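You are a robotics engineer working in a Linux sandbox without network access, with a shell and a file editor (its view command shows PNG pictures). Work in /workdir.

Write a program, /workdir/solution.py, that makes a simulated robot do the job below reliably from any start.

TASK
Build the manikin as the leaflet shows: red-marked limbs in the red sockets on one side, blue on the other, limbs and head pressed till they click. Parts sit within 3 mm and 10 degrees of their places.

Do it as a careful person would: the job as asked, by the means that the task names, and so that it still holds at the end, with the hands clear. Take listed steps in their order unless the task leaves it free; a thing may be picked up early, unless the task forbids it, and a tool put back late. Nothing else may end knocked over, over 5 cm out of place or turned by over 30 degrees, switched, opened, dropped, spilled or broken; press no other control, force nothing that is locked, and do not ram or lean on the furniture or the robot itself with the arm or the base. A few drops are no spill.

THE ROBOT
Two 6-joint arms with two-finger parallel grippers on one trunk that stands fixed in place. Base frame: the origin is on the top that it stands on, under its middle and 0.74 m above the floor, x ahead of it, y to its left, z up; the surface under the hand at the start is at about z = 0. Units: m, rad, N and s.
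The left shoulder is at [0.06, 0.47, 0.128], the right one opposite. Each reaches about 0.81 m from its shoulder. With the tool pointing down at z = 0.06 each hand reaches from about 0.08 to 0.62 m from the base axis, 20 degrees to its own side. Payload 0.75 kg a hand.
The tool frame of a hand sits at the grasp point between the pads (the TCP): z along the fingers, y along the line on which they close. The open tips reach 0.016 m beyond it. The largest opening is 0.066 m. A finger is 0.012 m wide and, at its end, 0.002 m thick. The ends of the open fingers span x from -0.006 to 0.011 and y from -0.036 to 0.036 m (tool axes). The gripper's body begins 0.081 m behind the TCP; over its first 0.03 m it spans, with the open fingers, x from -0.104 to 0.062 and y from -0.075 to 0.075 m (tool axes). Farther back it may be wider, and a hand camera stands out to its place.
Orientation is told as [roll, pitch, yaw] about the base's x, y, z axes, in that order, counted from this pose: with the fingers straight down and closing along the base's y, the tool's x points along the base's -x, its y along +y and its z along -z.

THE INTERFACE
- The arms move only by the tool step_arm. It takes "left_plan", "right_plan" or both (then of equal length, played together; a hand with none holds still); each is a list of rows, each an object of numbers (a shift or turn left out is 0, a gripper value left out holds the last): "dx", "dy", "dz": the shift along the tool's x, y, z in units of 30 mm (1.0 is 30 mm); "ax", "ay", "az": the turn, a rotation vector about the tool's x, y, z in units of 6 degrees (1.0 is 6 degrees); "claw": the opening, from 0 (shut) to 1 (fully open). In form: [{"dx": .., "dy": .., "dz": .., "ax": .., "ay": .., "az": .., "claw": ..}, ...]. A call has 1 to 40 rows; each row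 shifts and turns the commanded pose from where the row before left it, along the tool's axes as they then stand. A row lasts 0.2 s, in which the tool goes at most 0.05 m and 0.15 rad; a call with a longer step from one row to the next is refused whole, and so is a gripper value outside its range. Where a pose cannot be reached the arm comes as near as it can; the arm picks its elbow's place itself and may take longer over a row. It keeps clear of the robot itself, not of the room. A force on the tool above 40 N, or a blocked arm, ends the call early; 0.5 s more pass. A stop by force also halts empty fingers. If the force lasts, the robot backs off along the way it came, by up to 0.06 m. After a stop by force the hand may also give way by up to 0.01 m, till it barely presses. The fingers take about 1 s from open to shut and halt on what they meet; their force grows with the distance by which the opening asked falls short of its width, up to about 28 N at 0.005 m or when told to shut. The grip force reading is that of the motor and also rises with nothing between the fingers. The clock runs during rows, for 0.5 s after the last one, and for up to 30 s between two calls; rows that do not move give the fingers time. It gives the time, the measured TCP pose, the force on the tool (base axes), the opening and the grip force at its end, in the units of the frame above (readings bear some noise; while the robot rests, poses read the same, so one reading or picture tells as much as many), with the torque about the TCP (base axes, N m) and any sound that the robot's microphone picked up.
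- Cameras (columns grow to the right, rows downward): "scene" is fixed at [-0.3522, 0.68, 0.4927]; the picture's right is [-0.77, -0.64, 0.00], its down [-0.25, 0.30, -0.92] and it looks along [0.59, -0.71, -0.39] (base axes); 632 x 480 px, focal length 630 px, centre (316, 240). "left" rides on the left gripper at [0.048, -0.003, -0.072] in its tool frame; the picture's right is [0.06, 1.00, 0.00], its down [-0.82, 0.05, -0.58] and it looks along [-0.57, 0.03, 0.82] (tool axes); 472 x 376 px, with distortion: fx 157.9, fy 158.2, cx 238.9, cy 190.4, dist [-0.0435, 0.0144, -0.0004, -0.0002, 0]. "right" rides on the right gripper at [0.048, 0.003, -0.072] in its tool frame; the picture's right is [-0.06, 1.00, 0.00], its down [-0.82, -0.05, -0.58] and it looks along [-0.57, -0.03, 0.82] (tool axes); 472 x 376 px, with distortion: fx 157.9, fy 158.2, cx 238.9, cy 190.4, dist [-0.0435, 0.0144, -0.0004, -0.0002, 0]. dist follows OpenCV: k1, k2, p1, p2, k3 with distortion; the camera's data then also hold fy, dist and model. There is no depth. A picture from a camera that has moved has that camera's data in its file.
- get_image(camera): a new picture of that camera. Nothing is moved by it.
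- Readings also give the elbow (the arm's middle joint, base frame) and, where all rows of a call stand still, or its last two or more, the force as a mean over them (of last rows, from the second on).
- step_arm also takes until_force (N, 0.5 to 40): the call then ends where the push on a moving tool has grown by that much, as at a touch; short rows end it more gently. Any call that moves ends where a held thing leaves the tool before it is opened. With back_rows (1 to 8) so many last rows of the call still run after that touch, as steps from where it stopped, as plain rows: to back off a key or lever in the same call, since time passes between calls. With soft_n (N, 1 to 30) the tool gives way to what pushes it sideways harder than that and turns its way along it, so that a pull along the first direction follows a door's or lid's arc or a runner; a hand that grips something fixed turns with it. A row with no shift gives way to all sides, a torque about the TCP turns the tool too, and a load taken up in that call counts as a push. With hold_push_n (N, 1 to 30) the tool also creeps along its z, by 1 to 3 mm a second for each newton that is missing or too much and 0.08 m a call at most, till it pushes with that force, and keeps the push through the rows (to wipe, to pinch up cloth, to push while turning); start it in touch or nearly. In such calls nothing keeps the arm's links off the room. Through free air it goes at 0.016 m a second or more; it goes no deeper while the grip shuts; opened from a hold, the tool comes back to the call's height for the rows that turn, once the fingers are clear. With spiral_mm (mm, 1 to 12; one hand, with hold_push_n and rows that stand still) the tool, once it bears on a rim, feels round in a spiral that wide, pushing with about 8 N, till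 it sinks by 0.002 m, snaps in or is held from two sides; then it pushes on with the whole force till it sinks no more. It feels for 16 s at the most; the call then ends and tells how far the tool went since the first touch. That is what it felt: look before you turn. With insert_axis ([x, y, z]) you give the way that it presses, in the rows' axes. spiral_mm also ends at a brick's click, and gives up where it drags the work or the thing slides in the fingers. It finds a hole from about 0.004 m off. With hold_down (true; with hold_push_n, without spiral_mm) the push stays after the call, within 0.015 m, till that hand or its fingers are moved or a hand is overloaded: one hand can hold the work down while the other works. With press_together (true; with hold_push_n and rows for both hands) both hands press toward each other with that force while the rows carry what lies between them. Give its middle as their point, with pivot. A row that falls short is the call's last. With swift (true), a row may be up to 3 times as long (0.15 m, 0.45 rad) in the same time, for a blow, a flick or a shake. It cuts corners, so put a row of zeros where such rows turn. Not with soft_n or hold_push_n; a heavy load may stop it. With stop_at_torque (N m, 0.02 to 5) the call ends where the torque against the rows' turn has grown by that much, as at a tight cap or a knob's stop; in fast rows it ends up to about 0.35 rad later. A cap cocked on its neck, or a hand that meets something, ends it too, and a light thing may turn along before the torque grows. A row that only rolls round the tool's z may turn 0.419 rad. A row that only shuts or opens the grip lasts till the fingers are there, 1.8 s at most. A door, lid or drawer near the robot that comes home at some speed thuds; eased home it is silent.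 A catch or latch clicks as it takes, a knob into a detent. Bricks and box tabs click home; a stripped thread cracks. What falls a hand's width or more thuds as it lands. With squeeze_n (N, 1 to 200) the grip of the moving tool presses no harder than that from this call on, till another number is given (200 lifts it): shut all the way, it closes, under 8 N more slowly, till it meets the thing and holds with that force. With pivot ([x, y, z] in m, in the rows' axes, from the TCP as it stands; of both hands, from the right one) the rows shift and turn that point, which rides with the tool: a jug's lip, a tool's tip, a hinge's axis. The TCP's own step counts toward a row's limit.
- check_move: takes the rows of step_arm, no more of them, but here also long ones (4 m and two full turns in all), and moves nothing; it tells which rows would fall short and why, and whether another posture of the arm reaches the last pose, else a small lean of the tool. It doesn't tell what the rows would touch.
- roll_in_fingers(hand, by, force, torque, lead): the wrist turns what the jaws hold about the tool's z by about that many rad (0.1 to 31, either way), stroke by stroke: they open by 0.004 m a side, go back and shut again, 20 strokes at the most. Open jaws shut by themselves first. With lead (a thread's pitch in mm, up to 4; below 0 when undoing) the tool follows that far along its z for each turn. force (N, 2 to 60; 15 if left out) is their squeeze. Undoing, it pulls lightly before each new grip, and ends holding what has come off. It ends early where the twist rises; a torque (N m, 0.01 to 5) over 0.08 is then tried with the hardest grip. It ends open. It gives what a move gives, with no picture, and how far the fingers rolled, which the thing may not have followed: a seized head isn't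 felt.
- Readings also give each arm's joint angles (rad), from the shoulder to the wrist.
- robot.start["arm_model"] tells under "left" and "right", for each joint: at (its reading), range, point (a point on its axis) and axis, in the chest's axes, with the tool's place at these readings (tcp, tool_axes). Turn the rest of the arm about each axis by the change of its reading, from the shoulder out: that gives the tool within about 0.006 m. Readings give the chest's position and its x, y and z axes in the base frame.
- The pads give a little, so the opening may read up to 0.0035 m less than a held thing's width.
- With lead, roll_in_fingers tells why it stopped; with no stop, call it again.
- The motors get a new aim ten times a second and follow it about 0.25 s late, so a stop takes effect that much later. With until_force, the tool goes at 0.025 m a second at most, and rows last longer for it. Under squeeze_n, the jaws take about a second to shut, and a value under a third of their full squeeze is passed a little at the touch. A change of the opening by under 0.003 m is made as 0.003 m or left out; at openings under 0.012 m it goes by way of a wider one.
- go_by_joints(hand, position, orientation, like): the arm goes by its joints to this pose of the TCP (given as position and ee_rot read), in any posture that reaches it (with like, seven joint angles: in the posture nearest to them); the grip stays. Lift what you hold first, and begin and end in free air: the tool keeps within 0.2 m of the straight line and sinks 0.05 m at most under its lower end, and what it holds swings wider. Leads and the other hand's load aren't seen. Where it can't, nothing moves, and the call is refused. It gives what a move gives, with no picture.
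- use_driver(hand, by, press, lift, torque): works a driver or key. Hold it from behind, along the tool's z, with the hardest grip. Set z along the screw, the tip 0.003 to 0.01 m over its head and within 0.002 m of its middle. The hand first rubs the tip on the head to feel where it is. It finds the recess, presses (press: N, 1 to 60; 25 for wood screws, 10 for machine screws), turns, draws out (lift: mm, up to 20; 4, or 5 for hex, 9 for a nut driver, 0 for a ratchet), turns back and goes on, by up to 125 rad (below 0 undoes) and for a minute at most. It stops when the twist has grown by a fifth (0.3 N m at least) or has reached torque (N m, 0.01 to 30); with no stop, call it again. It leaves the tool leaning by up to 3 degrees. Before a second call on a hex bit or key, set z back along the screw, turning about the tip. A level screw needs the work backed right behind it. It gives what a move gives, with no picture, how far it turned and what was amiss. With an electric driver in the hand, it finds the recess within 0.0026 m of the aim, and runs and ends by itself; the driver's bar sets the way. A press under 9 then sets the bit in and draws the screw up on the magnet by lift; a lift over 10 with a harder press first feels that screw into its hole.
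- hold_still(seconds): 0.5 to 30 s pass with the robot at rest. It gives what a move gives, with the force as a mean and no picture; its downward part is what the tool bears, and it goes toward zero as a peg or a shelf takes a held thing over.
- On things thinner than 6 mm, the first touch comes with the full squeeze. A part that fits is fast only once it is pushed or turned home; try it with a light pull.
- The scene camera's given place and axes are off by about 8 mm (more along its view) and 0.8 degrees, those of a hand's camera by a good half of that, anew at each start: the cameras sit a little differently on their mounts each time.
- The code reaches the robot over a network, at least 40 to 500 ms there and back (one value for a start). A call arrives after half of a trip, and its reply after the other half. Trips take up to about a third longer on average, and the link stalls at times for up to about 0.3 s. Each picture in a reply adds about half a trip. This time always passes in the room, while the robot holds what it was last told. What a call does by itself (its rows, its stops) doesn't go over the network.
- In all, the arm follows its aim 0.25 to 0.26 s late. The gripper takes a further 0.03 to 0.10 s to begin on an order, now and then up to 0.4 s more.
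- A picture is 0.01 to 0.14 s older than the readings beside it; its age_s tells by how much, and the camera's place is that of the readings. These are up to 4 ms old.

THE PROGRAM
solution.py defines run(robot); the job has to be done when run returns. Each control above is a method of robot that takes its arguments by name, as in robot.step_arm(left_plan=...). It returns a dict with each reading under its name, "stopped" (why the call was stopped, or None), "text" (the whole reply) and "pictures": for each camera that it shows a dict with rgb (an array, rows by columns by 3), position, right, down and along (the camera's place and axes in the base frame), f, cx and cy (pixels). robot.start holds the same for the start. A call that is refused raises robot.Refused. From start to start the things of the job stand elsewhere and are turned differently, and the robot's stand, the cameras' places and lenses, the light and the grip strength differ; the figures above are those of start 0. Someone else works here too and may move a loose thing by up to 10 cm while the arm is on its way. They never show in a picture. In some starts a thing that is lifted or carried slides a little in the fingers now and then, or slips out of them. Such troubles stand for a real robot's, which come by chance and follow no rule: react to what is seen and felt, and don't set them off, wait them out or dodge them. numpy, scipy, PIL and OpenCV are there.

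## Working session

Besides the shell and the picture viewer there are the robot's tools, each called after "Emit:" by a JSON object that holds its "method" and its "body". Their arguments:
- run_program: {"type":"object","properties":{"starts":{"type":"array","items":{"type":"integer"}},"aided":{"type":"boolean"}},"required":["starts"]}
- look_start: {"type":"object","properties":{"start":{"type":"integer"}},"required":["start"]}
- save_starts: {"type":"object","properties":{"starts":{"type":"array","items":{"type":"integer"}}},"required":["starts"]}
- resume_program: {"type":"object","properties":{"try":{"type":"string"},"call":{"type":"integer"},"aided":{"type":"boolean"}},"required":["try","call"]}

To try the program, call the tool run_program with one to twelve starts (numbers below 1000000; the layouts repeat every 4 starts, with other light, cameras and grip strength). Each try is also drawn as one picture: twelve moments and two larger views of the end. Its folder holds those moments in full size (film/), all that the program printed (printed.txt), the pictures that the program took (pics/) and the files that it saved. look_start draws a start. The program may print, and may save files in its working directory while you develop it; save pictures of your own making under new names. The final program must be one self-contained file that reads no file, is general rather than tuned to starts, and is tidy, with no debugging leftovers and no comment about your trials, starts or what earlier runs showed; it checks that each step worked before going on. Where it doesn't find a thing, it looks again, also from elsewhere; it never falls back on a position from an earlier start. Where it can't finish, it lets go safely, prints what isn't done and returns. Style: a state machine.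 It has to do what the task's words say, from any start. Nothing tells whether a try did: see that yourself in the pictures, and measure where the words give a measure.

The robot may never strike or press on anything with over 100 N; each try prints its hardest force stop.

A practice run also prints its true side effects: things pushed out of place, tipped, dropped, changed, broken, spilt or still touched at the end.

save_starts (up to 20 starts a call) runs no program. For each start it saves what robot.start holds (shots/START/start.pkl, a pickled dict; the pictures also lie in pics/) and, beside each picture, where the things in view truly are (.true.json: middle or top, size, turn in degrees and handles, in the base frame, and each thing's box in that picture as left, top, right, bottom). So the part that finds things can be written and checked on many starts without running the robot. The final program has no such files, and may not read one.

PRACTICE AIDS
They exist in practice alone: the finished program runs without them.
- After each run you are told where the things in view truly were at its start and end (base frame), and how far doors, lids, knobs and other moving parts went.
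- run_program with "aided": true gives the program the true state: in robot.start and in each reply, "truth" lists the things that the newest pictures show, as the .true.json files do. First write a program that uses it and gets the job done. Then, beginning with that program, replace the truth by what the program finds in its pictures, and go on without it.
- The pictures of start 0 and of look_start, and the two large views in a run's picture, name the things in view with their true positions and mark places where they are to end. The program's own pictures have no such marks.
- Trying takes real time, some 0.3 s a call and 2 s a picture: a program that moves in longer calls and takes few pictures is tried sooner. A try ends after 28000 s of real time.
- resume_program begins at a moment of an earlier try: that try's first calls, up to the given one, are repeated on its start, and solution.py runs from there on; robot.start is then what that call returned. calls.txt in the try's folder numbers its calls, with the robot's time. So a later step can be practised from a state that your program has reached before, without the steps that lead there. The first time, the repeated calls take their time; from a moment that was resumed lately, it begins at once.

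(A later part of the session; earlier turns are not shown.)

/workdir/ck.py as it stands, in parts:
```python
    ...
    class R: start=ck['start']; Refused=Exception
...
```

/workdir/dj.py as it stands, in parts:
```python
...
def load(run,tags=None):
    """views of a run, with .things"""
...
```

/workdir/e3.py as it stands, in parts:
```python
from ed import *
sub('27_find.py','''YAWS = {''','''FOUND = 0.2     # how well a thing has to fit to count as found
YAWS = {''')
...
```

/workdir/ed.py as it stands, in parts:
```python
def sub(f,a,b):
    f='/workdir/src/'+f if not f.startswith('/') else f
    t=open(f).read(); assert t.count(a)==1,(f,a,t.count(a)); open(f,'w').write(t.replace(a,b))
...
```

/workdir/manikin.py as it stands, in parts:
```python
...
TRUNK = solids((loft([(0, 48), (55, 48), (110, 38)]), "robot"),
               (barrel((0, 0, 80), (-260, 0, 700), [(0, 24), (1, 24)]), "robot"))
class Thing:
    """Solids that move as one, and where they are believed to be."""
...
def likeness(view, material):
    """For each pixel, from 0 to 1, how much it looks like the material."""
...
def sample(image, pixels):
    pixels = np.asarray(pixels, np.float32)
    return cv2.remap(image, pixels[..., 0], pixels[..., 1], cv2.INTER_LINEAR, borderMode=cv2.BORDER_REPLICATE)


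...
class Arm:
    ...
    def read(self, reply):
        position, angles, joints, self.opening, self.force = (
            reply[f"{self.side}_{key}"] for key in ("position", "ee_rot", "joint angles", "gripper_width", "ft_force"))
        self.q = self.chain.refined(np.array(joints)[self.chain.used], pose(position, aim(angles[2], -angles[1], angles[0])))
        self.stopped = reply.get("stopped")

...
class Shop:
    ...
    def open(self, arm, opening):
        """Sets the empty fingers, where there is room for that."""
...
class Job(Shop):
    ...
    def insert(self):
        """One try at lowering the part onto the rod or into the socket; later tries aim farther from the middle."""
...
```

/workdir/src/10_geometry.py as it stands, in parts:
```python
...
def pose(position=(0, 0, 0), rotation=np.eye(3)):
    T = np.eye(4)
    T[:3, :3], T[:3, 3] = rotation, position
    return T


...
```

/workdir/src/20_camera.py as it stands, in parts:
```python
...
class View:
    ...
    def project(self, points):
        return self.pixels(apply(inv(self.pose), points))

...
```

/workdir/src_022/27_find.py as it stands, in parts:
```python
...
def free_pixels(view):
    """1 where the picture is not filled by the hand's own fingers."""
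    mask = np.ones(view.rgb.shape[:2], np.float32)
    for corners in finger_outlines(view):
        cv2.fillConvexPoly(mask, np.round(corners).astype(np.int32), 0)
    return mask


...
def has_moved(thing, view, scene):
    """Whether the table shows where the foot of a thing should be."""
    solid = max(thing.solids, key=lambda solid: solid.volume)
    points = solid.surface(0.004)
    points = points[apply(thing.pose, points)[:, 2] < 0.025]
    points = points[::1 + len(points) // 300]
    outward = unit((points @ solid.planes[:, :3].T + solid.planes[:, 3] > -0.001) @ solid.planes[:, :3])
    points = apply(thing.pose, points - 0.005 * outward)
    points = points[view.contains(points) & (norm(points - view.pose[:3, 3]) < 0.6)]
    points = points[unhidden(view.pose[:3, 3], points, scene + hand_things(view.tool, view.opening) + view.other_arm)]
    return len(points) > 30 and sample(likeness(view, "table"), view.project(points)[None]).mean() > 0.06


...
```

```bash
cd /workdir && cat src/70_job.py; cat dj.py stub.py
```

```text
# ---------------------------------------------------------------- the job, as a state machine

SETBACKS = 10       # how many troubles are borne before giving up
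PECKS = 24          # how often a part is tried at its place before all is looked at anew
PUSHES = 4
ON_TABLE = spread_of(2, 0.7, 0.01, 1)
IN_HAND, SWUNG = spread_of(2, 2, 3, 3), spread_of(2, 2, 8, 8)


class Job(Shop):
    """Each state does one step, checks it, and gives the next state."""

    def __init__(self, robot):
        super().__init__(robot)
        self.random = np.random.default_rng(0)
        self.calibrated, self.setbacks = False, 0
        self.checked, self.faults = [], []      # the parts that are done with, and what is amiss with them
        self.tried = []                         # hands with the tool's axes, as they were used on the present part
        self.name = self.arm = self.grasp = self.way = self.turn = None
        self.pecks = self.pushes = self.heard = 0

    @property
    def part(self):
        return PARTS[self.name]

    def run(self):
        state = self.begin
        while state:
            try:
                state = state()
            except Trouble as trouble:
                state = self.recover(trouble)
        for line in self.faults + [f"the {name} is not in its place" for name in PARTS if name not in self.built]:
            print("Not done:", line)

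    def recover(self, trouble):
        print(f"Trouble: {trouble}")
        self.setbacks += 1
        return self.survey if self.setbacks <= SETBACKS else self.finish if self.setbacks <= SETBACKS + 2 else None

    def begin(self):
        for arm in self.arms:
            self.rise(arm)
        self.things["unknown"] = UNKNOWN
        return self.survey

    def survey(self):
        """Looks at the table from all round, and finds what stands on it."""
        for arm in self.arms:
            self.park(arm)
        self.things["unknown"] = UNKNOWN
        jitter = self.random.uniform(-1, 1, (len(OUTLOOKS), 6)) * (self.setbacks > 0)
        views = [view for arm in self.arms if not arm.load for view in self.tour(arm, jitter)]
        if not self.calibrated:
            self.calibrated = calibrate(views, [arm.rig for arm in self.arms])
            if not self.calibrated:
                raise Trouble("the pictures have too little in common to calibrate the arms")
        missing = self.locate(views)
        if missing:
            raise Trouble(f"not found: {', '.join(missing)}")
        del self.things["unknown"]
        return self.carry if self.hands() else self.check if self.built != self.checked else self.choose

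    def uses(self, arm, tool):
        """How often the hand has been tried on the part in about this way."""
        return sum(side == arm.side and norm(rotvec(R.T @ tool[:3, :3])) < 15 * DEG for side, R in self.tried)

    def way_to_place(self, room, grasp, enough=-1.0):
        tools = [(turn, self.place_of(self.name) @ turn @ grasp.tool) for turn in self.part.turns]
        return best_way([(turn, placing(room, tool, grasp.width, self.part.rise)) for turn, tool in tools], enough)

    def choose(self):
        """Finds the hand and the grasp with which the next part can be both taken and placed."""
        if len(self.built) == len(PARTS):
            return self.finish
        self.name, best = list(PARTS)[len(self.built)], 0.0
        where = self.things[self.name].pose
        rooms = [(arm, Room(arm.rig, self.scene(self.name))) for arm in self.arms]
        for grasp, (arm, room) in product(self.part.grasps(), rooms):
            options = [(turn, picking(room, where @ turn @ grasp.tool, grasp.width)) for turn in self.part.turns]
            turn, way = best_way(options, best + grasp.cost)
            if way.postures is not None:
                cost = grasp.cost + 0.003 * self.uses(arm, where @ turn @ grasp.tool)
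                merit = min(way.merit, self.way_to_place(room, grasp, best + cost)[1].merit) - cost
                if merit > best:
                    best, self.arm, self.grasp, self.way = merit, arm, grasp._replace(tool=turn @ grasp.tool), way
        if not best:
            raise Trouble(f"no grasp for the {self.name}")
        return self.reach

    def reach(self):
        """Brings the open fingers round the part, looking at it on the way."""
        arm, thing, views = self.arm, self.things[self.name], []
        self.tried.append((arm.side, (thing.pose @ self.grasp.tool)[:3, :3]))
        self.open(arm, self.grasp.width + PLAY)
        self.bring(arm, self.way.postures[0])
        spread = spread_of(2, 1, 2 if self.name in self.stowed else 0.7, 2)
        for stop, wide in ((BACK, spread_of(5, 1, 0.7, 5)), (pose(), None)):
            arm.move(thing.pose @ self.grasp.tool @ stop, 0.012)
            views.append(self.look(arm))
            if self.refit(views, {self.name: spread}, wide) or marks_merit(thing, views) < -0.1:
                arm.move(thing.pose @ self.grasp.tool @ BACK, 0.012)
                raise Trouble(f"the {self.name} does not stand as it seemed to")
        arm.settle(thing.pose @ self.grasp.tool, 0.001, 4)
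        return self.take

    def take(self):
        """Grips and lifts the part; a limb is drawn from its holder with a light grip, so that its peg doesn't jam."""
        arm, thing, tool = self.arm, self.things[self.name], self.arm.tool
        holder = self.part.holder if self.name in self.stowed else None
        arm.grip(0, squeeze_n=4 if holder else 200)
        if abs(arm.opening + 0.002 - self.grasp.width) < 0.005:
            arm.load, stowed = thing.at(inv(tool) @ thing.pose), self.stowed
            self.stowed = [name for name in stowed if name != self.name]
            arm.move(shifted(arm.tool, UP * 0.022), 0.003)
            arm.grip(0, squeeze_n=200)
            arm.move(shifted(arm.tool, UP * 0.013), 0.005)
            view, lift = self.look(arm), arm.tool @ inv(tool)
            if self.rising(thing, lift, view) > -0.05 and not (holder and self.rising(self.laden(holder), lift, view) > 0.05):
                self.refit([view], {self.name: IN_HAND}, SWUNG)
                if holder:
                    self.refit([view], {holder: ON_TABLE}, spread_of(6, 0.7, 0.01, 5))
                return self.carry
            arm.move(tool, 0.003)
            arm.load, self.stowed = None, stowed
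        arm.grip(self.grasp.width + PLAY)
        arm.move(tool @ BACK)
        raise Trouble(f"the {self.name} has not come away in the fingers")

    def rising(self, thing, lift, view):
        """How much better a thing fits the view if it has risen with the hand than if it has stayed."""
        scene = self.scene(thing.name, *self.borne(thing.name))
        stayed, risen = (search((thing.at(T @ thing.pose), IN_HAND, thing.middle), [view], scene, SWUNG).score for T in (pose(), lift))
        return max(risen, FITS) - max(stayed, FITS)

    def carry(self):
        arm = self.arm
        grasp = self.grasp._replace(tool=inv(arm.load.pose))
        self.turn, self.way = self.way_to_place(Room(arm.rig, self.scene(self.name)), grasp)
        if self.way.postures is None:
            raise Trouble(f"no way to the place of the {self.name}")
        self.bring(arm, self.way.postures[0])
        self.pecks = self.pushes = 0
        return self.align

    def over(self, height):
        """The tool's pose that holds the part so far above its place."""
        return shifted(self.place_of(self.name) @ self.turn @ inv(self.arm.load.pose), UP * height)

    def offset(self):
        """How far the held part is from its place."""
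        return (self.arm.tool @ self.arm.load.pose - self.place_of(self.name))[:3, 3]

    def mouth(self):
        """Where the part first meets its host: a socket's mouth, or the tip of the rod."""
        return self.place_of(self.name)[:3, 3] + UP * (0 if self.part.holder else self.part.rise)

    def fit_joint(self, views, scale, wide=None):
        """Measures the held part and its host; tells whether both show."""
        spreads = {self.name: IN_HAND, "stand": ON_TABLE}
        spreads.setdefault(self.part.host, spread_of(1.5, 1, 1, 3))
        unfit = self.refit(views, {name: scale * spread for name, spread in spreads.items()}, wide, self.mouth())
        return self.name not in unfit and len(unfit) < len(spreads) - 1

    def align(self):
        """Holds the part over its place, while the other hand's camera looks from two sides."""
        arm, part = self.arm, self.part
        arm.move(self.over(part.rise + 0.008))
        view = self.look(arm)
        target, elevations = (self.mouth() + UP * 0.002, (25, 40, 55)) if part.holder else (self.mouth() - UP * 0.004, (8, 20, 32))
        later = [thing for q in self.way.postures[1:] for thing in arm_things(arm.rig, q, self.grasp.width + SLACK)]
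        if not self.fit_joint([view] + self.spy(self.other(arm), target, elevations, [view.pose[:3, 3]], later), 1, SWUNG):
            raise Trouble(f"the {self.name} or its place does not show")
        stops = placing(Room(arm.rig, self.scene(self.name)), self.over(0), self.grasp.width, part.rise)
        if clear_way(stops, -1.0).postures is None:
            raise Trouble(f"the {self.name} is held too far askew")
        return self.insert

    def insert(self):
        """One try at lowering the part onto the rod or into the socket; later tries aim farther from the middle."""
        arm, part = self.arm, self.part
        self.pecks += 1
        if self.pecks > PECKS:
            raise Trouble(f"the {self.name} does not go in")
        arm.settle(self.over(part.rise + 0.006), 0.0015, 2)
        for _ in range(2):
            arm.settle(self.over(part.rise + 0.003), 0.0008, 4)
            if not self.fit_joint([self.look(each) for each in self.arms], 0.3):
                break
            if norm(self.offset()[:2]) < 0.0008:
                break
        aside = rot(UP * 2.4 * self.pecks) @ (0.0006 * np.sqrt(self.pecks - 1), 0, 0)
        arm.settle(shifted(self.over(part.rise + 0.002), aside), 0.0007, 6)
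        self.heard, height = len(self.sounds), part.rise + 0.002
        while height > 0 and self.offset()[2] - height < part.give and arm.force[2] < 22:
            height = max(0.0, height - (0.004 if height > part.rise - 0.014 else 0.02))
            arm.move(shifted(self.over(height), aside * (height > part.rise - 0.008)), 0.004, touching=True)
        return self.press if self.depth() > 0.002 else self.withdraw

    def depth(self):
        return self.part.rise - self.offset()[2]

    def has_clicked(self):
        return any("snap" in sound or "click" in sound for sound in self.sounds[self.heard:])

    def withdraw(self):
        arm = self.arm
        arm.move(shifted(arm.tool, UP * (self.depth() + 0.007)), 0.005, touching=True)
        return self.insert if self.pecks % 3 else self.align

    def press(self):
        """Presses the held part down, the harder the less it gives, but gently till it is surely in."""
        arm, part, force, width = self.arm, self.part, 4, self.arm.opening
        seated, point = shifted(arm.tool, -UP * self.offset()[2]), self.place_of(self.name)[:3, 3]
        while not self.has_clicked() and self.offset()[2] > (-0.003 if part.clicks else 0.001) and arm.opening > width - 0.001:
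            height = self.offset()[2]
            q = arm.rig.solve(shifted(seated, UP * max(0.0, height - 0.008)), arm.q)
            if force > (part.firm if self.depth() > part.entry else 4) or q is None or not arm.lean(q, point, force):
                break
            force += 3 * (self.offset()[2] > height - 0.002)
        arm.lean(arm.q, point, 0)
        if part.clicks and not self.has_clicked():       # it may have slid or swung in the fingers instead
            if not self.fit_joint([self.look(each) for each in self.arms], 0.7, spread_of(1, 4, 6, 1)):
                return self.withdraw
        is_in = self.depth() > part.entry and norm(self.offset()[:2]) < 0.003 + 0.1 * self.depth()
        return self.release if is_in or self.has_clicked() else self.withdraw

    def release(self):
        arm = self.arm
        arm.load, self.things[self.name].pose = None, self.place_of(self.name) @ self.turn
        self.built.append(self.name)
        arm.grip(self.grasp.width + SLACK)
        arm.move(arm.tool @ BACK)
        return self.check

    def check(self):
        """Makes sure that the part sits in its place and, if it should, has clicked."""
        part, thing = self.part, self.things[self.name]
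        spreads = {self.name: spread_of(1, 3, 1, 3), "stand": ON_TABLE}
        views = [self.look(arm) for arm in self.arms]
        if self.name in self.refit(views, spreads) and not self.has_clicked():
            self.park(self.arm)
            views += self.spy(self.other(self.arm), apply(thing.pose, np.array(part.push[0]) / 1000) + UP * 0.005, (8, 20, 32))
            if self.name in self.refit(views, spreads) and part.clicks:
                self.built.remove(self.name)
                raise Trouble(f"the {self.name} has not stayed in its place")
        place = self.place_of(self.name)
        if not (self.has_clicked() if part.clicks else (thing.pose - place)[2, 3] < 0.0025):
            if self.pushes < PUSHES:
                return self.push
            self.faults.append(f"the {self.name} is not pressed home")
        thing.pose = flat_pose(*place[:3, 3], bearing(thing.pose[:3, 0]))
        self.checked.append(self.name)
        self.tried = []
        return self.choose

    def push(self):
        """Presses the part home with the tips of the shut fingers."""
        thing, options = self.things[self.name], []
        self.pushes += 1
        for arm in self.arms:
            room = Room(arm.rig, self.scene()).having(0)
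            options += [((arm, tool), [(room, shifted(thing.pose @ tool, UP * height)) for height in (0.03, 0.012)])
                        for tool in self.part.pushes() if not self.uses(arm, thing.pose @ tool)]
        label, way = best_way(options, 0.0)
        if way.postures is None:
            return self.check
        arm, tool = label
        self.tried.append((arm.side, (thing.pose @ tool)[:3, :3]))
        self.open(arm, 0)
        self.bring(arm, way.postures[0])
        self.refit([self.look(arm)], {self.name: spread_of(1, 2, 1, 1), "stand": ON_TABLE})
        arm.settle(shifted(thing.pose @ tool, UP * 0.006), 0.0012, 3)
        home = shifted(thing.pose @ tool, UP * (self.place_of(self.name) - thing.pose)[2, 3])
        arm.move(home, 0.003, touching=True)
        point, aside = apply(thing.pose, np.array(self.part.push[0]) / 1000), np.zeros(3)
        for force in range(6, 40 if self.part.clicks else 15, 4):
            rocking = rot(UP * 0.6 * force) @ (0.0015 * (self.pushes - 1), 0, 0)
            q = arm.rig.solve(shifted(home, aside + rocking), arm.q)
            if q is None or self.has_clicked() or (arm.tool - home)[2, 3] < -0.008 or arm.force[2] > 31 or not arm.lean(q, point, force):
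                break
            aside += 0.6 * (home - arm.tool)[:3, 3] * (1, 1, 0)
        arm.lean(arm.q, point, 0)
        arm.move(shifted(home, UP * 0.03))
        self.arm = arm
        return self.check

    def finish(self):
        """Takes the hands clear, and lays aside what one of them may still hold."""
        for arm in self.arms:
            self.park(arm)
            if arm.load:
                above = arm.tool
                things = [arm.load.at(above @ arm.load.pose), *hand_things(above, arm.opening)]
                arm.move(shifted(above, -UP * (min(apply(thing.pose, thing.corners)[:, 2].min() for thing in things) - 0.002)), 0.02)
                arm.load = None
                arm.grip(FULL_OPENING)
                arm.move(above, 0.02)


def run(robot):
    Job(robot).run()
# dev wrapper round Job: logs, truth, checkpoints
from dv import *
import manikin as M, traceback
class Log:
    """robot proxy that counts calls and logs"""
    def __init__(s,robot,start=None,n=0):
        s._r=robot; s.start=start or robot.start; s.n=n; s.Refused=robot.Refused; s.truth={}; s.limit=n+2500; s.last=s.start
    def __getattr__(s,k):
        f=getattr(s._r,k)
        def g(**kw):
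            s.n+=1
            if s.n>s.limit: raise RuntimeError('call limit')
            r=f(**kw)
            for t in r.get('truth') or []:
                n=NAMES.get(t['name'],t['name'])
                if n=='limb holder': n='red holder' if t['centre'][1]>.03 else 'blue holder'
                o=s.truth.get(n); s.truth[n]=t
                if o and n!=getattr(s,'busy',None) and (norm(np.subtract(o['centre'],t['centre']))>.004 or abs(o['tilt']-t['tilt'])>6): print('!!MOVED #%d'%s.n,n,o['centre'],o['yaw'],o['tilt'],'->',t['centre'],t['yaw'],t['tilt'])
            if k!='get_image':
                s.last=r; x=[y for y in news(r) if not y.startswith('stops so far')]; o={a:b for a,b in kw.items() if not a.endswith('_plan') and a!='insert_axis'}
                sd='left' if 'left_plan' in kw else 'right'
                if x or o: print('      #%d t%.0f'%(s.n,r['time']),sd[0],o or '','F',r[sd+'_ft_force'],'w',r[sd+'_gripper_width'],*[y.replace('; the commanded pose is now the measured one','*') for y in x])
            return r
        return g
def f1(x): return np.array2string(np.asarray(x),precision=1,suppress_small=True,separator=' ').replace('  ',' ').replace('[ ','[')
SKIP=('arms','things','arm','R','first','state','log','sounds','t0')
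FITS_=[None]
_fit=M.fit
def fit_(*a,**k):
    FITS_[0]=_fit(*a,**k); return FITS_[0]
M.fit=fit_
class DJob(Job):
    def __init__(s,robot,resume=None):
        sys.stdout=open('out.txt','w',buffering=1); s.state=''; s.first='begin'; s.log=open('log.pkl','wb')
        if resume:
            ck=pickle.load(open(f'/workdir/runs/{resume[0]}/ck/{resume[1]}.pkl','rb')); s.R=Log(robot,ck['start'],ck['n'])
        else: s.R=Log(robot)
        super().__init__(s.R)
        if resume:
            for a,d in zip(s.arms,ck['arms']): a.rig.correct(d['errors']); a.rig.cast=d['cast']; a.read(ck['reply']); a.rest=d['rest']; a.sent=d['sent']; a.load=d['load'] and s.things[d['load'][0]].at(d['load'][1])
            s.things={n:(s.things.get(n) or UNKNOWN).at(T) for n,T in ck['things'].items()}; s.__dict__.update(ck['misc']); s.sounds+=ck['sounds']; s.R.truth=ck['truth']; s.R.last=ck['reply']
            if ck['arm'] is not None: s.arm=s.arms[ck['arm']]
            s.first=ck['state']
        pickle.dump(s.R.start,s.log)
    def save(s,state):
        os.makedirs('ck',exist_ok=True); st=dict(s.R.start); st['pictures']={k:{a:b for a,b in v.items() if a!='rgb'} for k,v in st['pictures'].items()}
        pickle.dump(dict(start=st,n=s.R.n,state=state,arm=s.arms.index(s.arm) if s.arm else None,sounds=s.sounds,reply={k:v for k,v in s.R.last.items() if k not in('pictures','arm_model')},truth=s.R.truth,
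          arms=[dict(errors=a.rig.errors,cast=a.rig.cast,rest=a.rest,sent=a.sent,load=a.load and (a.load.name,a.load.pose)) for a in s.arms],
          things={n:t.pose for n,t in s.things.items()},misc={k:v for k,v in s.__dict__.items() if k not in SKIP}),open(f'ck/{s.R.n}.pkl','wb'))
    def look(s,arm):
        v=super().look(arm); o=s.other(arm); v.tag='%d'%s.R.n
        pickle.dump(dict(tag=v.tag,state=s.state,name=s.name or '',side=arm.side,rgb=v.rgb,q=v.q,opening=v.opening,focal=v.focal,centre=v.centre,dist=v.dist,other=(o.q,o.opening),tools={a.side:T for a,T in v.tools.items()},truth=dict(s.R.truth),scene={t.name:t.pose for t in s.scene()}),s.log); s.log.flush()
        return v
    def noted(s,views):
        pickle.dump(dict(tags=[v.tag for v in views],then=[v.then for v in views],scene={t.name:t.pose for t in s.scene()},errors=[a.rig.errors for a in s.arms],casts=[a.rig.cast for a in s.arms]),s.log); s.log.flush()
    def tru(s,name,T):
        t=s.R.truth.get(name)
        if not t or name not in SHAPES: return ''
        P=np.vstack([x.vertices for x in SHAPES[name]]); c=apply(T,(P.min(0)+P.max(0))/2)
        return 'vs truth %s yaw %.0f tilt %.1f/%d'%(f1(1000*(c-t['centre'])),wrap(bearing(T[:3,0])-t['yaw']*DEG)/DEG,tilt_of(T)/DEG,t['tilt'])
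    def refit(s,views,spreads,*a,**k):
        T={t.name:t.pose for t in s.scene()}; r=super().refit(views,spreads,*a,**k); s.noted(views)
        for n,f in zip(spreads,FITS_[0]): print('   fit',n,','.join(v.tag for v in views),'%.2f/%d'%f[1:],f1(mm(gap(f.pose,T[n]))),s.tru(n,f.pose))
        return r
    def locate(s,views):
        r=super().locate(views); s.noted(views)
        for n in s.standing(): print('   found',n,s.tru(n,s.things[n].pose))
        return r
    def rising(s,*a):
        r=super().rising(*a); print('   rising',a[0].name,'%.2f'%r); return r
    def recover(s,e):
        print('TROUBLE #%d'%s.R.n,s.state,s.name,e)
        for a in s.arms: s.look(a)
        s.R.get_image(camera='scene'); print('  truth',s.R.truth.get(s.name))
        return super().recover(e) if s.setbacks<s.patience else None
    def play(s,state=None,until=None,patience=0):
        state=getattr(s,state or s.first); t0=time.time(); s.patience=patience; SKIP_=SKIP
        while state:
            s.R.busy=next((x.load.name for x in s.arms if x.load),None) or (s.name if state.__name__ in('take','check','push') else None)
            s.state=state.__name__; s.save(s.state); a=s.arm; x=''
            if a and a.load and s.state in('insert','press','release'): x='off '+f1(mm(gap(inv(s.place_of(s.name)@s.turn)@a.tool@a.load.pose,pose())))
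            if s.state=='reach': G=s.grasp.tool; x='%s h%.0f t%.0f m%.1f q%s'%(a.side,bearing(-G[:3,0]+G[:3,2])/DEG,np.arccos(min(1,-G[2,2]))/DEG,s.way.merit*1e3,f1(s.way.postures[0]))
            print('#%d'%s.R.n,s.state,s.name or '','t%.0f real%.0f'%(s.R.last['time'],time.time()-t0),'w%.1f'%(a.opening*1e3) if a else '',x)
            if until and until(s): break
            try: state=state()
            except Trouble as e: state=s.recover(e)
            except Exception: print('CRASH',traceback.format_exc()); break
        print('END',s.built,s.faults)
_settle=Arm.settle
def settle(a,T,*x,**k):
    n=a.link.robot.n; r=_settle(a,T,*x,**k); print('    settle',a.link.robot.n-n,f1(mm(gap(a.tool,T)))); return r
Arm.settle=settle
_move=dj_move=Arm.move
def move(a,T,*x,**k):
    r=_move(a,T,*x,**k); e=mm(gap(a.tool,T))
    if sys._getframe(1).f_code.co_name!='settle': print('    move #%d'%a.link.robot.n,a.side[0],f1(e),'F',f1(a.force),'w%.1f'%(a.opening*1e3),'' if r else 'FAILED')
    return r
Arm.move=move
_lean=dj_lean=Arm.lean
def lean(a,q,p,f):
    r=_lean(a,q,p,f); print('    lean #%d'%a.link.robot.n,f,f1(mm(gap(a.tool,a.rig.tool(q)))),'F',f1(a.force),'w%.1f'%(a.opening*1e3)); return r
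Arm.lean=lean
def load(run,tags=None):
    """views of a run, with .things"""
    f=open(f'/workdir/runs/{run}/log.pkl','rb'); start=pickle.load(f); L={}; rigs={k:Rig(start,k) for k in SIDES}
    while True:
        try: e=pickle.load(f)
        except Exception: break
        if 'tag' in e:
            if tags is None or int(e['tag']) in tags: L[e['tag']]=e
        else:
            for t,th in zip(e['tags'],e.get('then') or [{}]*99):
                if t in L: L[t]['scene']={n:th.get(n,pose())@T for n,T in e['scene'].items()}
            for k,er,c in zip(SIDES,e['errors'],e['casts']): rigs[k].correct(er); rigs[k].cast=c
    V={}
    for e in L.values():
        rig=rigs[e['side']]; T=rig.chain.forward(e['q'])[0]@rig.told_mount
        v=View(dict(rgb=e['rgb'],f=e['focal'][0],fy=e['focal'][1],cx=e['centre'][0]+.5,cy=e['centre'][1]+.5,dist=e['dist'],position=T[:3,3],right=T[:3,0],down=T[:3,1],along=T[:3,2]),rig,e['q'],e['opening'])
        v.tag=e['tag']; v.e=e; v.other_arm=arm_things(rigs['left' if e['side']=='right' else 'right'],*e['other'])
        v.things={n:Thing(n,SHAPES[n],T) for n,T in e['scene'].items() if n in SHAPES}; V[int(v.tag)]=v
    return V
def show(run,tags=None,cols=4,k=1,lines=True,pick=None):
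    from mod import tile
    V=load(run,tags); ims=[]
    for t,v in V.items():
        if (pick and not pick(v.e)): continue
        im=cv2.resize(v.rgb[...,::-1],None,fx=k,fy=k,interpolation=cv2.INTER_CUBIC); th=list(v.things.values())
        for x in th if lines else []:
            p,_,_=visible_outline(v,x,th,4/k)
            for a in v.project(apply(x.pose,p)): cv2.circle(im,tuple(int(round(b)) for b in (a+.5)*k-.5),0 if k<2 else 1,(255,0,255),-1)
        im=np.ascontiguousarray(im[::-1,::-1]); cv2.putText(im,'%d %s %s %s'%(t,v.e['side'][0],v.e['state'],v.e['name']),(2,14),0,.5,(0,255,255),1); ims.append(im)
    tile(ims,cols)
import sys
a=sys.argv[1] if len(sys.argv)>1 else "DJob(robot).play(patience=2)"
open('/workdir/solution.py','w').write("import sys; sys.path.insert(0,'/workdir')\nfrom dj import *\ndef run(robot): "+a+"\n")
```

```bash
cd /workdir && export OMP_NUM_THREADS=1 && cat ed.py build.py ck.py dv.py ins.py | head -150
```

```text
def sub(f,a,b):
    f='/workdir/src/'+f if not f.startswith('/') else f
    t=open(f).read(); assert t.count(a)==1,(f,a,t.count(a)); open(f,'w').write(t.replace(a,b))
def between(f,a,b,new):
    """replace from marker a up to (not including) marker b"""
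    f='/workdir/src/'+f if not f.startswith('/') else f
    t=open(f).read(); i=t.index(a); j=t.index(b,i+1) if b else len(t); open(f,'w').write(t[:i]+new+t[j:])
import glob,sys
txt=''.join(open(f).read() for f in sorted(glob.glob('/workdir/src/*.py')))
open('/workdir/manikin.py','w').write(txt)
if len(sys.argv)>1: open('/workdir/solution.py','w').write(txt)
from dj import *
def job(run,call):
    ck=pickle.load(open(f'/workdir/runs/{run}/ck/{call}.pkl','rb'))
    class R: start=ck['start']; Refused=Exception
    o=sys.stdout; cwd=os.getcwd(); os.chdir('/tmp'); j=DJob(R,(run,call)); os.chdir(cwd); sys.stdout=o; return j
# dev helpers on top of manikin.py
from manikin import *
import pickle,sys,time,json,os
np.set_printoptions(precision=2,suppress=True,linewidth=200)
def P(x,y,z,head=0,tilt=0,roll=0): return pose([x,y,z],aim(head*DEG,tilt*DEG,roll*DEG))
def mm(g): return np.asarray(g)*np.r_[[1000]*3,[1/DEG]*3][:len(g)]
def news(r): return [l for l in r['text'].split('\n') if not l.startswith(('left_','right_','time','chest','left joints allow','right joints allow'))]
class Dev:
    def __init__(s,robot,start):
        sys.stdout=open('out.txt','w',buffering=1)
        st=pickle.load(open(f'/workdir/shots/{start}/start.pkl','rb')); now=robot.start
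        class R:
            def __getattr__(_,k): return st if k=='start' else getattr(robot,k)
        s.robot=robot; s.arms={k:Arm(R(),k) for k in SIDES}; s.log=[]
        cal=pickle.load(open(f'/workdir/cal{start}.pkl','rb'))
        for k,a in s.arms.items():
            a.rig.errors=cal[k][0]
            if k+'_joint angles' in now: a.read(now)
        s.l,s.r=s.arms['left'],s.arms['right']
    def say(s,a,tag,T=None):
        print(tag,a.side[0],'t',a.reply['time'],'at',a.tool[:3,3]*1000,'' if T is None else mm(gap(a.tool,T)),'F',a.force,'w',a.opening,a.reply[a.side+'_grasp_force'],a.reply['stopped'] or '',*news(a.reply))
    def go(s,a,*Ts,step=.03,tag='go',**kw):
        for T in Ts:
            p=a.line(T,step=step)
            if p is None: print('NO IK',T[:3,3]); return False
            ok=a.follow(p,**kw)
            if not ok: break
        s.say(a,tag,T); return ok
    def snap(s,a,tag):
        g=s.robot.get_image(camera=a.side); o=[b for b in s.arms.values() if b is not a][0]
        s.log.append(dict(cam=a.side,tag=tag,pic=g['pictures'][a.side],r={k:v for k,v in a.reply.items() if k not in('pictures','arm_model')},truth=g.get('truth'),other=(o.q,o.opening)))
        pickle.dump(s.log,open('log.pkl','wb')); return g
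def sim(start,side,Ts):
    import dev
    st=pickle.load(open(f'/workdir/shots/{start}/start.pkl','rb'))
    class R: start=st
    a=Arm(R,side); ch=dev.Chain(st,side); tr=dev.truth(start)
    for i,T in enumerate(Ts):
        p=a.line(T)
        if p is None: print(i,'NO IK'); continue
        a.q=p[-1]; print(i,T[:3,3],'%.3f %s'%min(dev.clearance(dev.spheres(ch,q),tr) for q in p),a.q,'minq5 %.2f'%min(abs(q[4]) for q in p))
def eye_at(eye,target,roll=0,down=15):
    """tool pose whose camera is at eye, target 'down' degrees off the tool z towards the camera axis"""
    d=np.array(target,float)-eye; R=aim(bearing(d),np.arctan2(norm(d[:2]),-d[2])-down*DEG,roll*DEG)
    return pose(np.array(eye)-R@[0.048,0,-0.072],R)
NAMES={'manikin stand':'stand','manikin pelvis':'pelvis','manikin waist ball':'waist','manikin chest':'chest','manikin neck':'neck','manikin head':'head','straight manikin leg':'red leg','bent manikin leg':'blue leg','raised manikin arm':'red arm','hanging manikin arm':'blue arm'}
def leaflet(c,yaw): return Thing('leaflet',solids((cuboid((-210,210),(-97,97),[0])+cuboid((-210,210),(50,60),[265]),'paper')),flat_pose(c[0],c[1],0,yaw),0.012)
def world(s):
    import dev
    tr=dev.truth(s); fp=lambda n:flat_pose(*tr[n]['centre'][:2],0,tr[n]['yaw']*DEG)
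    W={a:fp(b) for a,b in(('stand','stand'),('pelvis','pelvis'),('waist','waist ball'),('neck','neck'),('head','head'),('chest','chest'),('red holder','limb holderL'),('blue holder','limb holderR'))}
    F=pickle.load(open('/workdir/shape2.pkl','rb'))[1]
    for a,b,h,hh in(('red leg','straight leg','red holder','limb holderL'),('red arm','raised arm','red holder','limb holderL'),('blue leg','bent leg','blue holder','limb holderR'),('blue arm','hanging arm','blue holder','limb holderR')): W[a]=shifted(W[h]@inv(F[h])@F[a],UP*F[h][2,3])
    W={n:Thing(n,SHAPES[n],T) for n,T in W.items()}
    W['leaflet']=leaflet(tr['leaflet']['centre'],tr['leaflet']['yaw']*DEG); W['trunk']=Thing('trunk',TRUNK,pose(),.012)
    return W
class Exp(Dev):
    """experiments with the true world"""
    def __init__(s,robot,start):
        super().__init__(robot,start); s.W=world(start); s.held={}
        F=pickle.load(open('/workdir/shape2.pkl','rb'))[1]
        if start==2: s.W['stand'].pose=flat_pose(*F['stand'][:2,3],0,-96.5*DEG)
    def other(s,a): return s.r if a is s.l else s.l
    def obstacles(s,a,skip=()):
        o=s.other(a); L=[t for n,t in s.W.items() if n not in skip and n not in [h.name for h in s.held.values()]]+arm_things(o.rig,o.q,o.opening)
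        if o.side in s.held: L.append(s.held[o.side].at(o.tool@s.held[o.side].pose))
        return L
    def room(s,a): return Room(a.rig,s.obstacles(a)).having(a.opening,s.held.get(a.side))
    def travel(s,a,q,tag='travel'):
        c=s.room(a).route(a.q,q)
        if c is None: print('NO ROUTE'); raise SystemExit
        ok=a.follow(a.legs(c)); s.say(a,tag+str(len(c)),a.rig.tool(q))
        if not ok or np.abs(a.q-q).max()>.1: print('OFF',a.q,q)
        return ok
    def spy(s,a,c,tag,dist=(.1,.13,.17),el=(5,20,35),eyes=(),r=.004,skip=()):
        pts=c+r*np.vstack([np.eye(3),-np.eye(3)])
        for q in viewpoints(a,s.room(a),pts,[t for t in s.obstacles(a) if t.name not in skip],dist,el,eyes):
            if s.room(a).route(a.q,q): s.travel(a,q,'spy'); a.send([{}]); s.snap(a,tag); return (a.tool@a.rig.mount)[:3,3]
        print('NO VIEW')
    def park(s,a):
        y=1 if a is s.l else -1
        s.travel(a,min(a.rig.postures(P(.3,.4*y,.34,-20*y,30)),key=lambda q:abs(q[3])),'park')
    def tell(s,g,*names):
        for t in g.get('truth') or []:
            if NAMES.get(t['name']) in names: print('   T',{k:v for k,v in t.items() if k not in('box','size','handles')})
    def fine(s,a,T,n=3):
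        for i in range(n):
            a.follow(a.line(T,step=.01)); e=mm(gap(a.tool,T)); print('    fine',e)
            if norm(e[:3])<.6: break
def grasp(point,depth,h,t,flip=0):
    R=aim(h*DEG,t*DEG)@rot((0,0,flip*np.pi)); return pose(np.array(point)/1000-R@(.004,0,depth/1000),R)
def bestpick(d,a,n,cands,w):
    others=d.obstacles(a,[n]); rooms=(Room(a.rig,others+[d.W[n]]),Room(a.rig,others))
    r=[(clear_way(picking(rooms,d.W[n],G,w)),G) for G in cands]
    (c,way),G=max(r,key=lambda x:round(x[0][0],3)); print('pick',n,c,[round(x[0][0]*1000) for x in r]); return G,way
def take(d,a,n,G,way,w):
    d.w=w; a.grip(w+PLAY); d.travel(a,way[0]); T=d.W[n].pose@G
    d.go(a,T,step=.012); d.fine(a,T,2); a.grip(0); d.say(a,'shut',T); T=a.tool
    d.held[a.side]=d.W[n].at(inv(T)@d.W[n].pose); d.go(a,shifted(T,UP*.04),step=.006); return T
def portrait(d,a,n,count,dist,seed=0):
    b=d.other(a); H=d.held[a.side]; rng=np.random.default_rng(seed); sy=1 if a is d.l else -1; got=[]
    sk=H.skin(); mid=(sk.min(0)+sk.max(0))/2; k=0
    for trial in range(200):
        if len(got)>=count: break
        T=P(rng.uniform(.17,.27),sy*rng.uniform(.06,.14),rng.uniform(.25,.36),-sy*rng.uniform(20,110),rng.uniform(40,90))@pose(rotation=rot((0,0,rng.uniform(-2.5,2.5)*(trial>0))))
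        qs=[q for q in a.rig.postures(T) if q[4]>.4 and abs(q[3])<1.7 and d.room(a).clearance(q)>.02]
        if not qs: continue
        keep=a.q; a.q=qs[0]; Tp=T@H.pose; c=apply(Tp,mid); room=d.room(b); found=[]
        for j in range(300):
            u=unit(rng.normal(size=3)); e=c+u*dist; ul=u@Tp[:3,:3]
            if any(ul@g>.85 for g in got+[f[1] for f in found]): continue
            for q in b.rig.postures(looking(b.rig,e,c)):
                if q[4]>.3 and abs(q[3])<1.7 and room.clearance(q)>.013 and unhidden(e,apply(Tp,sk[::40]),arm_things(a.rig,a.q,max(a.opening,d.w))).mean()>.6: found.append((q,ul)); break
            if len(found)==3: break
        a.q=keep
        if len(found)<(3 if trial<15 else 2 if trial<50 else 1) or not d.room(a).route(a.q,qs[0]): continue
        d.travel(a,qs[0])
        for q,ul in found:
            if d.room(b).route(b.q,q): d.travel(b,q); b.send([{}]); d.snap(b,f'{n}{len(got)}'); d.log[-1]['H']=H.pose; got.append(ul); print('view',ul)
        d.park(b)
    d.snap(a,f'{n}own'); d.log[-1]['H']=H.pose
def putback(d,a,n,T,w):
    up=shifted(T,UP*.04); d.travel(a,min(a.rig.postures(up),key=lambda q:np.abs(q-d.pickq).max())); d.go(a,shifted(T,UP*.02),step=.008); d.go(a,shifted(T,UP*.002),step=.004,until_force=15); a.grip(w+PLAY); del d.held[a.side]; d.go(a,T@BACK,step=.012)
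import re,sys,glob
for f in sorted(glob.glob(f'runs/{sys.argv[1]}_start*/out.txt')):
    cur=None; out=[]
    for l in open(f):
        m=re.match(r'#(\d+) (\w+) ([a-z ]*) t\d',l)
        if m:
            if cur: out.append(cur+' -> '+m[2])
            cur='%s #%s %s:'%(f.split('/')[1][9:],m[1],m[3]) if m[2]=='insert' else None
        elif cur and l.startswith('    move'):
            v=re.findall(r'\[([^\]]*)\]',l); e=v[0].split(); F=v[1].split()
            cur+=' %s/%.0f'%(e[2],float(F[2]))
```

```bash
cd /workdir && grep -h -E "TROUBLE|MOVED|END" runs/022_start*/out.txt | cut -c1-200; ls runs
```

```text
END ['red leg', 'blue leg', 'pelvis', 'waist', 'chest', 'neck', 'head', 'blue arm', 'red arm'] []
!!MOVED #563 head [0.048, -0.128, 0.02] -117.0 0 -> [0.146, -0.148, 0.02] -116.0 0
TROUBLE #566 reach head the head does not stand as it seemed to
TROUBLE #763 carry blue arm the red holder has been moved
TROUBLE #1063 check red arm the red arm has not stayed in its place
END ['red leg', 'blue leg', 'pelvis', 'waist', 'chest', 'neck', 'head', 'blue arm'] ['the blue arm is not pressed home']
!!MOVED #191 blue arm [0.197, -0.297, 0.07] -103.0 2 -> [0.193, -0.302, 0.07] -103.0 2
!!MOVED #191 blue holder [0.218, -0.235, 0.053] -103.0 0 -> [0.214, -0.24, 0.053] -103.0 0
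END ['red leg', 'blue leg', 'pelvis', 'waist', 'chest', 'neck', 'head', 'blue arm', 'red arm'] ['the head is not pressed home']
TROUBLE #99 carry red leg the right arm finds no free way
TROUBLE #141 carry red leg the right arm finds no free way
TROUBLE #178 carry red leg the right arm finds no free way
END [] []
TROUBLE #343 take chest the chest has slipped out of the fingers
END ['red leg', 'blue leg', 'pelvis', 'waist', 'chest', 'neck', 'head', 'blue arm', 'red arm'] []
!!MOVED #774 blue arm [0.315, -0.005, 0.22] -68.0 0 -> [0.303, -0.007, 0.22] -80.0 0
TROUBLE #786 check red arm the red arm has not stayed in its place
TROUBLE #866 survey red arm not found: red arm
TROUBLE #940 survey red arm not found: red arm
END ['red leg', 'blue leg', 'pelvis', 'waist', 'chest', 'neck', 'head', 'blue arm'] []
END ['red leg', 'blue leg', 'pelvis', 'waist', 'chest', 'neck', 'head', 'blue arm', 'red arm'] []
TROUBLE #99 carry red leg the right arm finds no free way
TROUBLE #141 carry red leg the right arm finds no free way
TROUBLE #178 carry red leg the right arm finds no free way
END [] []
002_start1
003_start2
004_start2
005_start2
005_start6
006_start2
007_start2
008_start2
009_start2
010_start2
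011_start2
012_start2
013_start2
014_start2
015_start2
015_start7
016_start2
017_start2
018_start2
019_start0
019_start1
019_start10
019_start11
019_start12
019_start15
019_start2
019_start6
019_start7
019_start9
020_start0
020_start1
020_start12
020_start2
020_start3
020_start6
020_start7
020_start9
021_start1
022_start0
022_start1
022_start2
022_start3
022_start4
022_start5
022_start6
022_start7
023_start0
024_start0
024_start5
024_start6
```

```bash
cd /workdir && export OMP_NUM_THREADS=1 && cat > /tmp/e.py <<'E'
import sys; sys.path.insert(0,'/workdir')
from ed import *
sub('27_find.py','''    return len(points) > 30 and sample(likeness(view, "table"), view.project(points)[None]).mean() > 0.06''',
'''    if len(points) < 30:
        return False
    table, free = (sample(image, view.project(points)[None]) for image in
                   (likeness(view, "table"), cv2.erode(free_pixels(view), np.ones((21, 21)))))
    return (table * free).mean() > 0.06''')
E
python /tmp/e.py && python build.py && cat > hm.py <<'E'
from dj import *
import glob
for run in sorted(glob.glob('runs/022_start*')):
    V=load(run[5:]); mx=[]
    for t,v in V.items():
        if v.e['state'] not in('reach','carry','push'): continue
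        # what stands
        for n,th in v.things.items():
            if n in('leaflet',) or th.pose[2,3]>.004 or th.pose[2,3]<-.1 or n==v.e['name'] and v.e['state']=='carry': continue
            sc=[x for m,x in v.things.items() if m!=n]+[Thing('trunk',TRUNK)]
            if has_moved(th,v,sc): mx.append((t,v.e['state'],v.e['name'],n))
    print(run,mx)
E
python hm.py
```

```text
runs/022_start0 []
runs/022_start1 [(565, 'reach', 'head', 'head'), (567, 'reach', 'head', 'head')]
runs/022_start2 []
runs/022_start3 []
runs/022_start4 []
runs/022_start5 []
runs/022_start6 []
runs/022_start7 []
```

```bash
cd /workdir && export OMP_NUM_THREADS=1 && sed -n 1,60p runs/022_start3/out.txt | cut -c1-170; ls runs/022_start3/ck; python - <<'E'
import pickle
from dj import *
ck=pickle.load(open('runs/022_start3/ck/98.pkl','rb')) if os.path.exists('runs/022_start3/ck/98.pkl') else None
import glob
f=sorted(glob.glob('runs/022_start3/ck/*.pkl'))[0]; ck=pickle.load(open(f,'rb')); print(f,ck.keys(),ck['arms'][0].keys(),ck['misc'].keys())
E
```

```text
#0 begin  t0 real0  
#2 survey  t5 real3  
   found leaflet vs truth [-1.9 -4.1 -0.1] yaw 0 tilt 0.0/0
   found stand vs truth [-3.3 -2.1 0. ] yaw -0 tilt 0.0/0
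   found red holder vs truth [-2.3 -1.6 0.8] yaw -1 tilt 0.0/0
   found blue holder vs truth [-4.3 -1.6 0.7] yaw -0 tilt 0.0/0
   found chest vs truth [-1.9 -1.3 0.3] yaw 1 tilt 0.0/0
   found pelvis vs truth [-4.1 -1.2 0.2] yaw -1 tilt 0.0/0
   found waist vs truth [-3.3 -0.6 0.5] yaw 115 tilt 0.0/0
   found head vs truth [-4.7 0.  0.6] yaw 74 tilt 0.0/0
   found neck vs truth [-3.2 -0.9 -0.3] yaw 115 tilt 0.0/0
#79 choose  t144 real136  
#79 reach red leg t144 real139 w66.1 right h170 t68 m9.7 q[0.9 0.8 1.  1.4 1. -1.7]
    move #87 r [-0.5 0.4 -3.4 -0. -0.1 0. ] F [-5.5 -7.  1.4] w36.1 
   fit red leg 88 0.33/137 [0.1 0.8 1.8 0. -0.1 1.3] vs truth [-2.3 -2.2 2.4] yaw 0 tilt 0.1/0
    move #89 r [0.4 -0.4 2.8 0.3 -0.3 0.2] F [-11.2 -15.4  2.6] w36.1 
   fit red leg 88,90 0.35/305 [0.1 -0.1 0.4 0.1 0.  1. ] vs truth [-2. -2.5 2.8] yaw 1 tilt 0.2/0
    settle 4 [1.7 -1.1 -6.4 -0.5 0.2 -0.2]
#94 take red leg t180 real158 w36.1 
      #95 t182 r {'squeeze_n': 4} F [12.5, 14.6, 0.7] w 0.0179
    move #96 r [-0.6 0.4 0.6 0.1 -0.3 0.5] F [-2.7 -3.5 -5.1] w17.1 
      #97 t186 r {'squeeze_n': 200} F [1.7, 2.5, -4.5] w 0.0163
    move #98 r [0.3 0.2 -5. -0.2 0.2 -0.2] F [-0.3 0.2 -6.3] w16.3 
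   rising red leg 0.18
   rising red holder -0.31
   fit red leg 99 0.33/170 [-1.3 -1.7 -3.2 -0.9 2.5 -0.1] vs truth [-2.2 -2.9 2.9] yaw 7 tilt 2.6/3
   fit red holder 99 0.45/70 [-0.3 -0.5 1.4 -0.  0. -0.6] vs truth [-1.7 -2.1 2.2] yaw -1 tilt 0.0/0
#99 carry red leg t188 real167 w16.3 
TROUBLE #99 carry red leg the right arm finds no free way
  truth {'name': 'straight manikin leg', 'centre': [0.318, 0.172, 0.118], 'size': [0.025, 0.035, 0.153], 'yaw': -62.0, 'tilt': 2, 'foot_top_z': [0.042, 0.195]}
Trouble: the right arm finds no free way
#102 survey red leg t188 real174 w16.3 
   found leaflet vs truth [-1.6 -4.2 0.1] yaw 0 tilt 0.0/0
   found stand vs truth [-3.5 -2.7 0.1] yaw -0 tilt 0.0/0
   found red holder vs truth [-2. -2.2 0.8] yaw -1 tilt 0.0/0
   found blue holder vs truth [-3.7 -3.5 -0. ] yaw -0 tilt 0.0/0
   found chest vs truth [-1.9 -1.2 0.2] yaw -1 tilt 0.0/0
   found pelvis vs truth [-4.5 -1.  0.4] yaw -3 tilt 0.0/0
   found waist vs truth [-3.3 -1.2 0.4] yaw 115 tilt 0.0/0
   found head vs truth [-3.7 -1.6 0.4] yaw 74 tilt 0.0/0
   found neck vs truth [-3.3 -1. -0.3] yaw 115 tilt 0.0/0
#141 carry red leg t268 real246 w16.3 
TROUBLE #141 carry red leg the right arm finds no free way
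  truth {'name': 'straight manikin leg', 'centre': [0.365, -0.497, 0.329], 'size': [0.025, 0.035, 0.153], 'yaw': -75.0, 'tilt': 58, 'foot_top_z': [0.277, 0.381]}
Trouble: the right arm finds no free way
#144 survey red leg t268 real255 w16.3 
   found leaflet vs truth [-1.5 -4.7 -0.5] yaw 0 tilt 0.0/0
   found stand vs truth [-3.4 -3. -0. ] yaw -1 tilt 0.0/0
   found red holder vs truth [-2.4 -2.2 0.7] yaw -1 tilt 0.0/0
   found blue holder vs truth [-3.6 -4. -0.2] yaw -0 tilt 0.0/0
   found chest vs truth [-1.8 -1.4 0.2] yaw -1 tilt 0.0/0
   found pelvis vs truth [-4.1 -1.3 0.2] yaw -3 tilt 0.0/0
   found waist vs truth [-3.3 -1.1 0.2] yaw 115 tilt 0.0/0
   found head vs truth [-3.6 -1.2 0.4] yaw 74 tilt 0.0/0
   found neck vs truth [-3.2 -1.2 -0.2] yaw 115 tilt 0.0/0
#178 carry red leg t335 real307 w16.3 
TROUBLE #178 carry red leg the right arm finds no free way
  truth {'name': 'straight manikin leg', 'centre': [0.365, -0.497, 0.329], 'size': [0.025, 0.035, 0.153], 'yaw': -76.0, 'tilt': 58, 'foot_top_z': [0.277, 0.381]}
END [] []
0.pkl
102.pkl
141.pkl
144.pkl
178.pkl
2.pkl
79.pkl
94.pkl
99.pkl
runs/022_start3/ck/0.pkl dict_keys(['start', 'n', 'state', 'arm', 'sounds', 'truth', 'arms', 'things', 'misc']) dict_keys(['errors', 'cast', 'reply', 'lag', 'goal', 'load']) dict_keys(['built', 'stowed', 'random', 'calibrated', 'setbacks', 'checked', 'faults', 'tried', 'name', 'grasp', 'way', 'turn', 'pecks', 'pushes', 'heard', 'patience'])
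```

```bash
cd /workdir && export OMP_NUM_THREADS=1 && python - <<'E'
from ed import *
sub('/workdir/dj.py',"a.read(ck['reply']); a.rest=d['rest']; a.sent=d['sent'];","a.read(ck.get('reply') or d['reply']); a.rest=d.get('rest',a.q); a.sent=d.get('sent');")
sub('/workdir/dj.py',"s.R.last=ck['reply']","s.R.last=ck.get('reply')")
E
cat gp.py; python gp.py 022_start3 79 "red leg" | tail -40
```

```text
from ck import *
def options(j,name,top=6):
    j.name=name; where=j.things[name].pose; R=[]
    for arm in j.arms:
        room=Room(arm.rig,j.scene(name))
        for g in j.part.grasps():
            t,w=best_way([(t,picking(room,where@t@g.tool,g.width)) for t in j.part.turns])
            t2,w2=j.way_to_place(room,g); G=g.tool
            R.append((min(w.merit,w2.merit)-g.cost,arm.side,round(bearing(-G[:3,0]+G[:3,2])/DEG),round(np.arccos(min(1,-G[2,2]))/DEG),w,w2))
    return sorted(R,key=lambda r:-r[0])
if __name__=='__main__':
    j=job(sys.argv[1],int(sys.argv[2])); R=options(j,sys.argv[3])
    for r in R[:8]: print('%.1f'%(r[0]*1e3),*r[1:4],'%.1f %.1f'%(r[4].merit*1e3,r[5].merit*1e3),r[4].postures[0] if r[4].postures is not None else '',r[5].postures[0] if r[5].postures is not None else '')
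    for side in SIDES:
      for t in (52,76):
        print(side,t,' '.join('%d:%s/%s'%(r[2],*['-' if x.merit<-.5 else round(x.merit*1e3) for x in r[4:]]) for r in sorted(R,key=lambda r:r[2]) if r[1]==side and r[3]==t and r[2]%20==0))
2.5 right 170 68 9.7 2.5 [ 0.87  0.84  1.04  1.37  0.99 -1.73] [ 1.06  0.28  2.02 -0.6  -0.45  0.51]
1.5 left -50 60 4.8 1.5 [ 0.24  0.15  2.11  1.19  1.27 -2.21] [ 0.7   0.56  1.43  1.06  1.53 -2.05]
1.5 left 50 52 2.0 1.5 [ 1.33 -0.07  2.27 -1.1   0.96  1.94] [ 1.24  0.08  2.09 -1.24  0.42  1.58]
1.3 left -50 52 6.0 1.3 [ 0.3   0.09  2.08  1.06  1.2  -2.06] [ 0.74  0.52  1.42  0.94  1.48 -1.97]
1.0 left 60 68 9.7 1.0 [ 1.47  0.17  2.23 -1.27  1.28  2.35] [ 1.37  0.18  2.17  1.35 -0.77 -0.84]
0.9 left 60 76 9.7 0.9 [ 1.51  0.27  2.25 -1.37  1.39  2.5 ] [ 1.4   0.24  2.21  1.17 -0.93 -0.64]
0.8 left 60 60 9.8 0.8 [ 1.42  0.09  2.2  -1.15  1.19  2.19] [ 1.35  0.15  2.1  -1.52  0.66  2.02]
0.7 left 50 60 0.7 2.0 [ 1.4  -0.01  2.34 -1.28  1.04  2.18] [ 1.27  0.1   2.18  1.39 -0.47 -1.04]
left 52 -160:-/- -140:-/- -120:-/- -100:-/- -80:10/- -60:10/0 -40:-/3 -20:-/6 0:-/7 20:-/5 40:-/2 60:10/0 80:10/0 100:0/-3 120:-/- 140:-/- 160:-/- 180:-/-
left 76 -160:-/- -140:-/- -120:-/- -100:-/- -80:-/- -60:4/- -40:-/- -20:-/6 0:-/- 20:-/- 40:-/5 60:10/1 80:10/0 100:-2/- 120:-/-3 140:-/- 160:-/- 180:-/-
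right 52 -160:-/- -140:-/- -120:-/- -100:-/- -80:-/- -60:-/- -40:-/- -20:-/- 0:-/- 20:-/- 40:-/- 60:-/- 80:7/0 100:0/-3 120:-/- 140:-/- 160:-/- 180:-/-
right 76 -160:-/- -140:-/-3 -120:-/- -100:-/- -80:-/- -60:-/- -40:-/- -20:-/- 0:-/- 20:-/- 40:-/- 60:-/- 80:10/0 100:-2/- 120:-/-3 140:-/-3 160:-/-1 180:-/-
```

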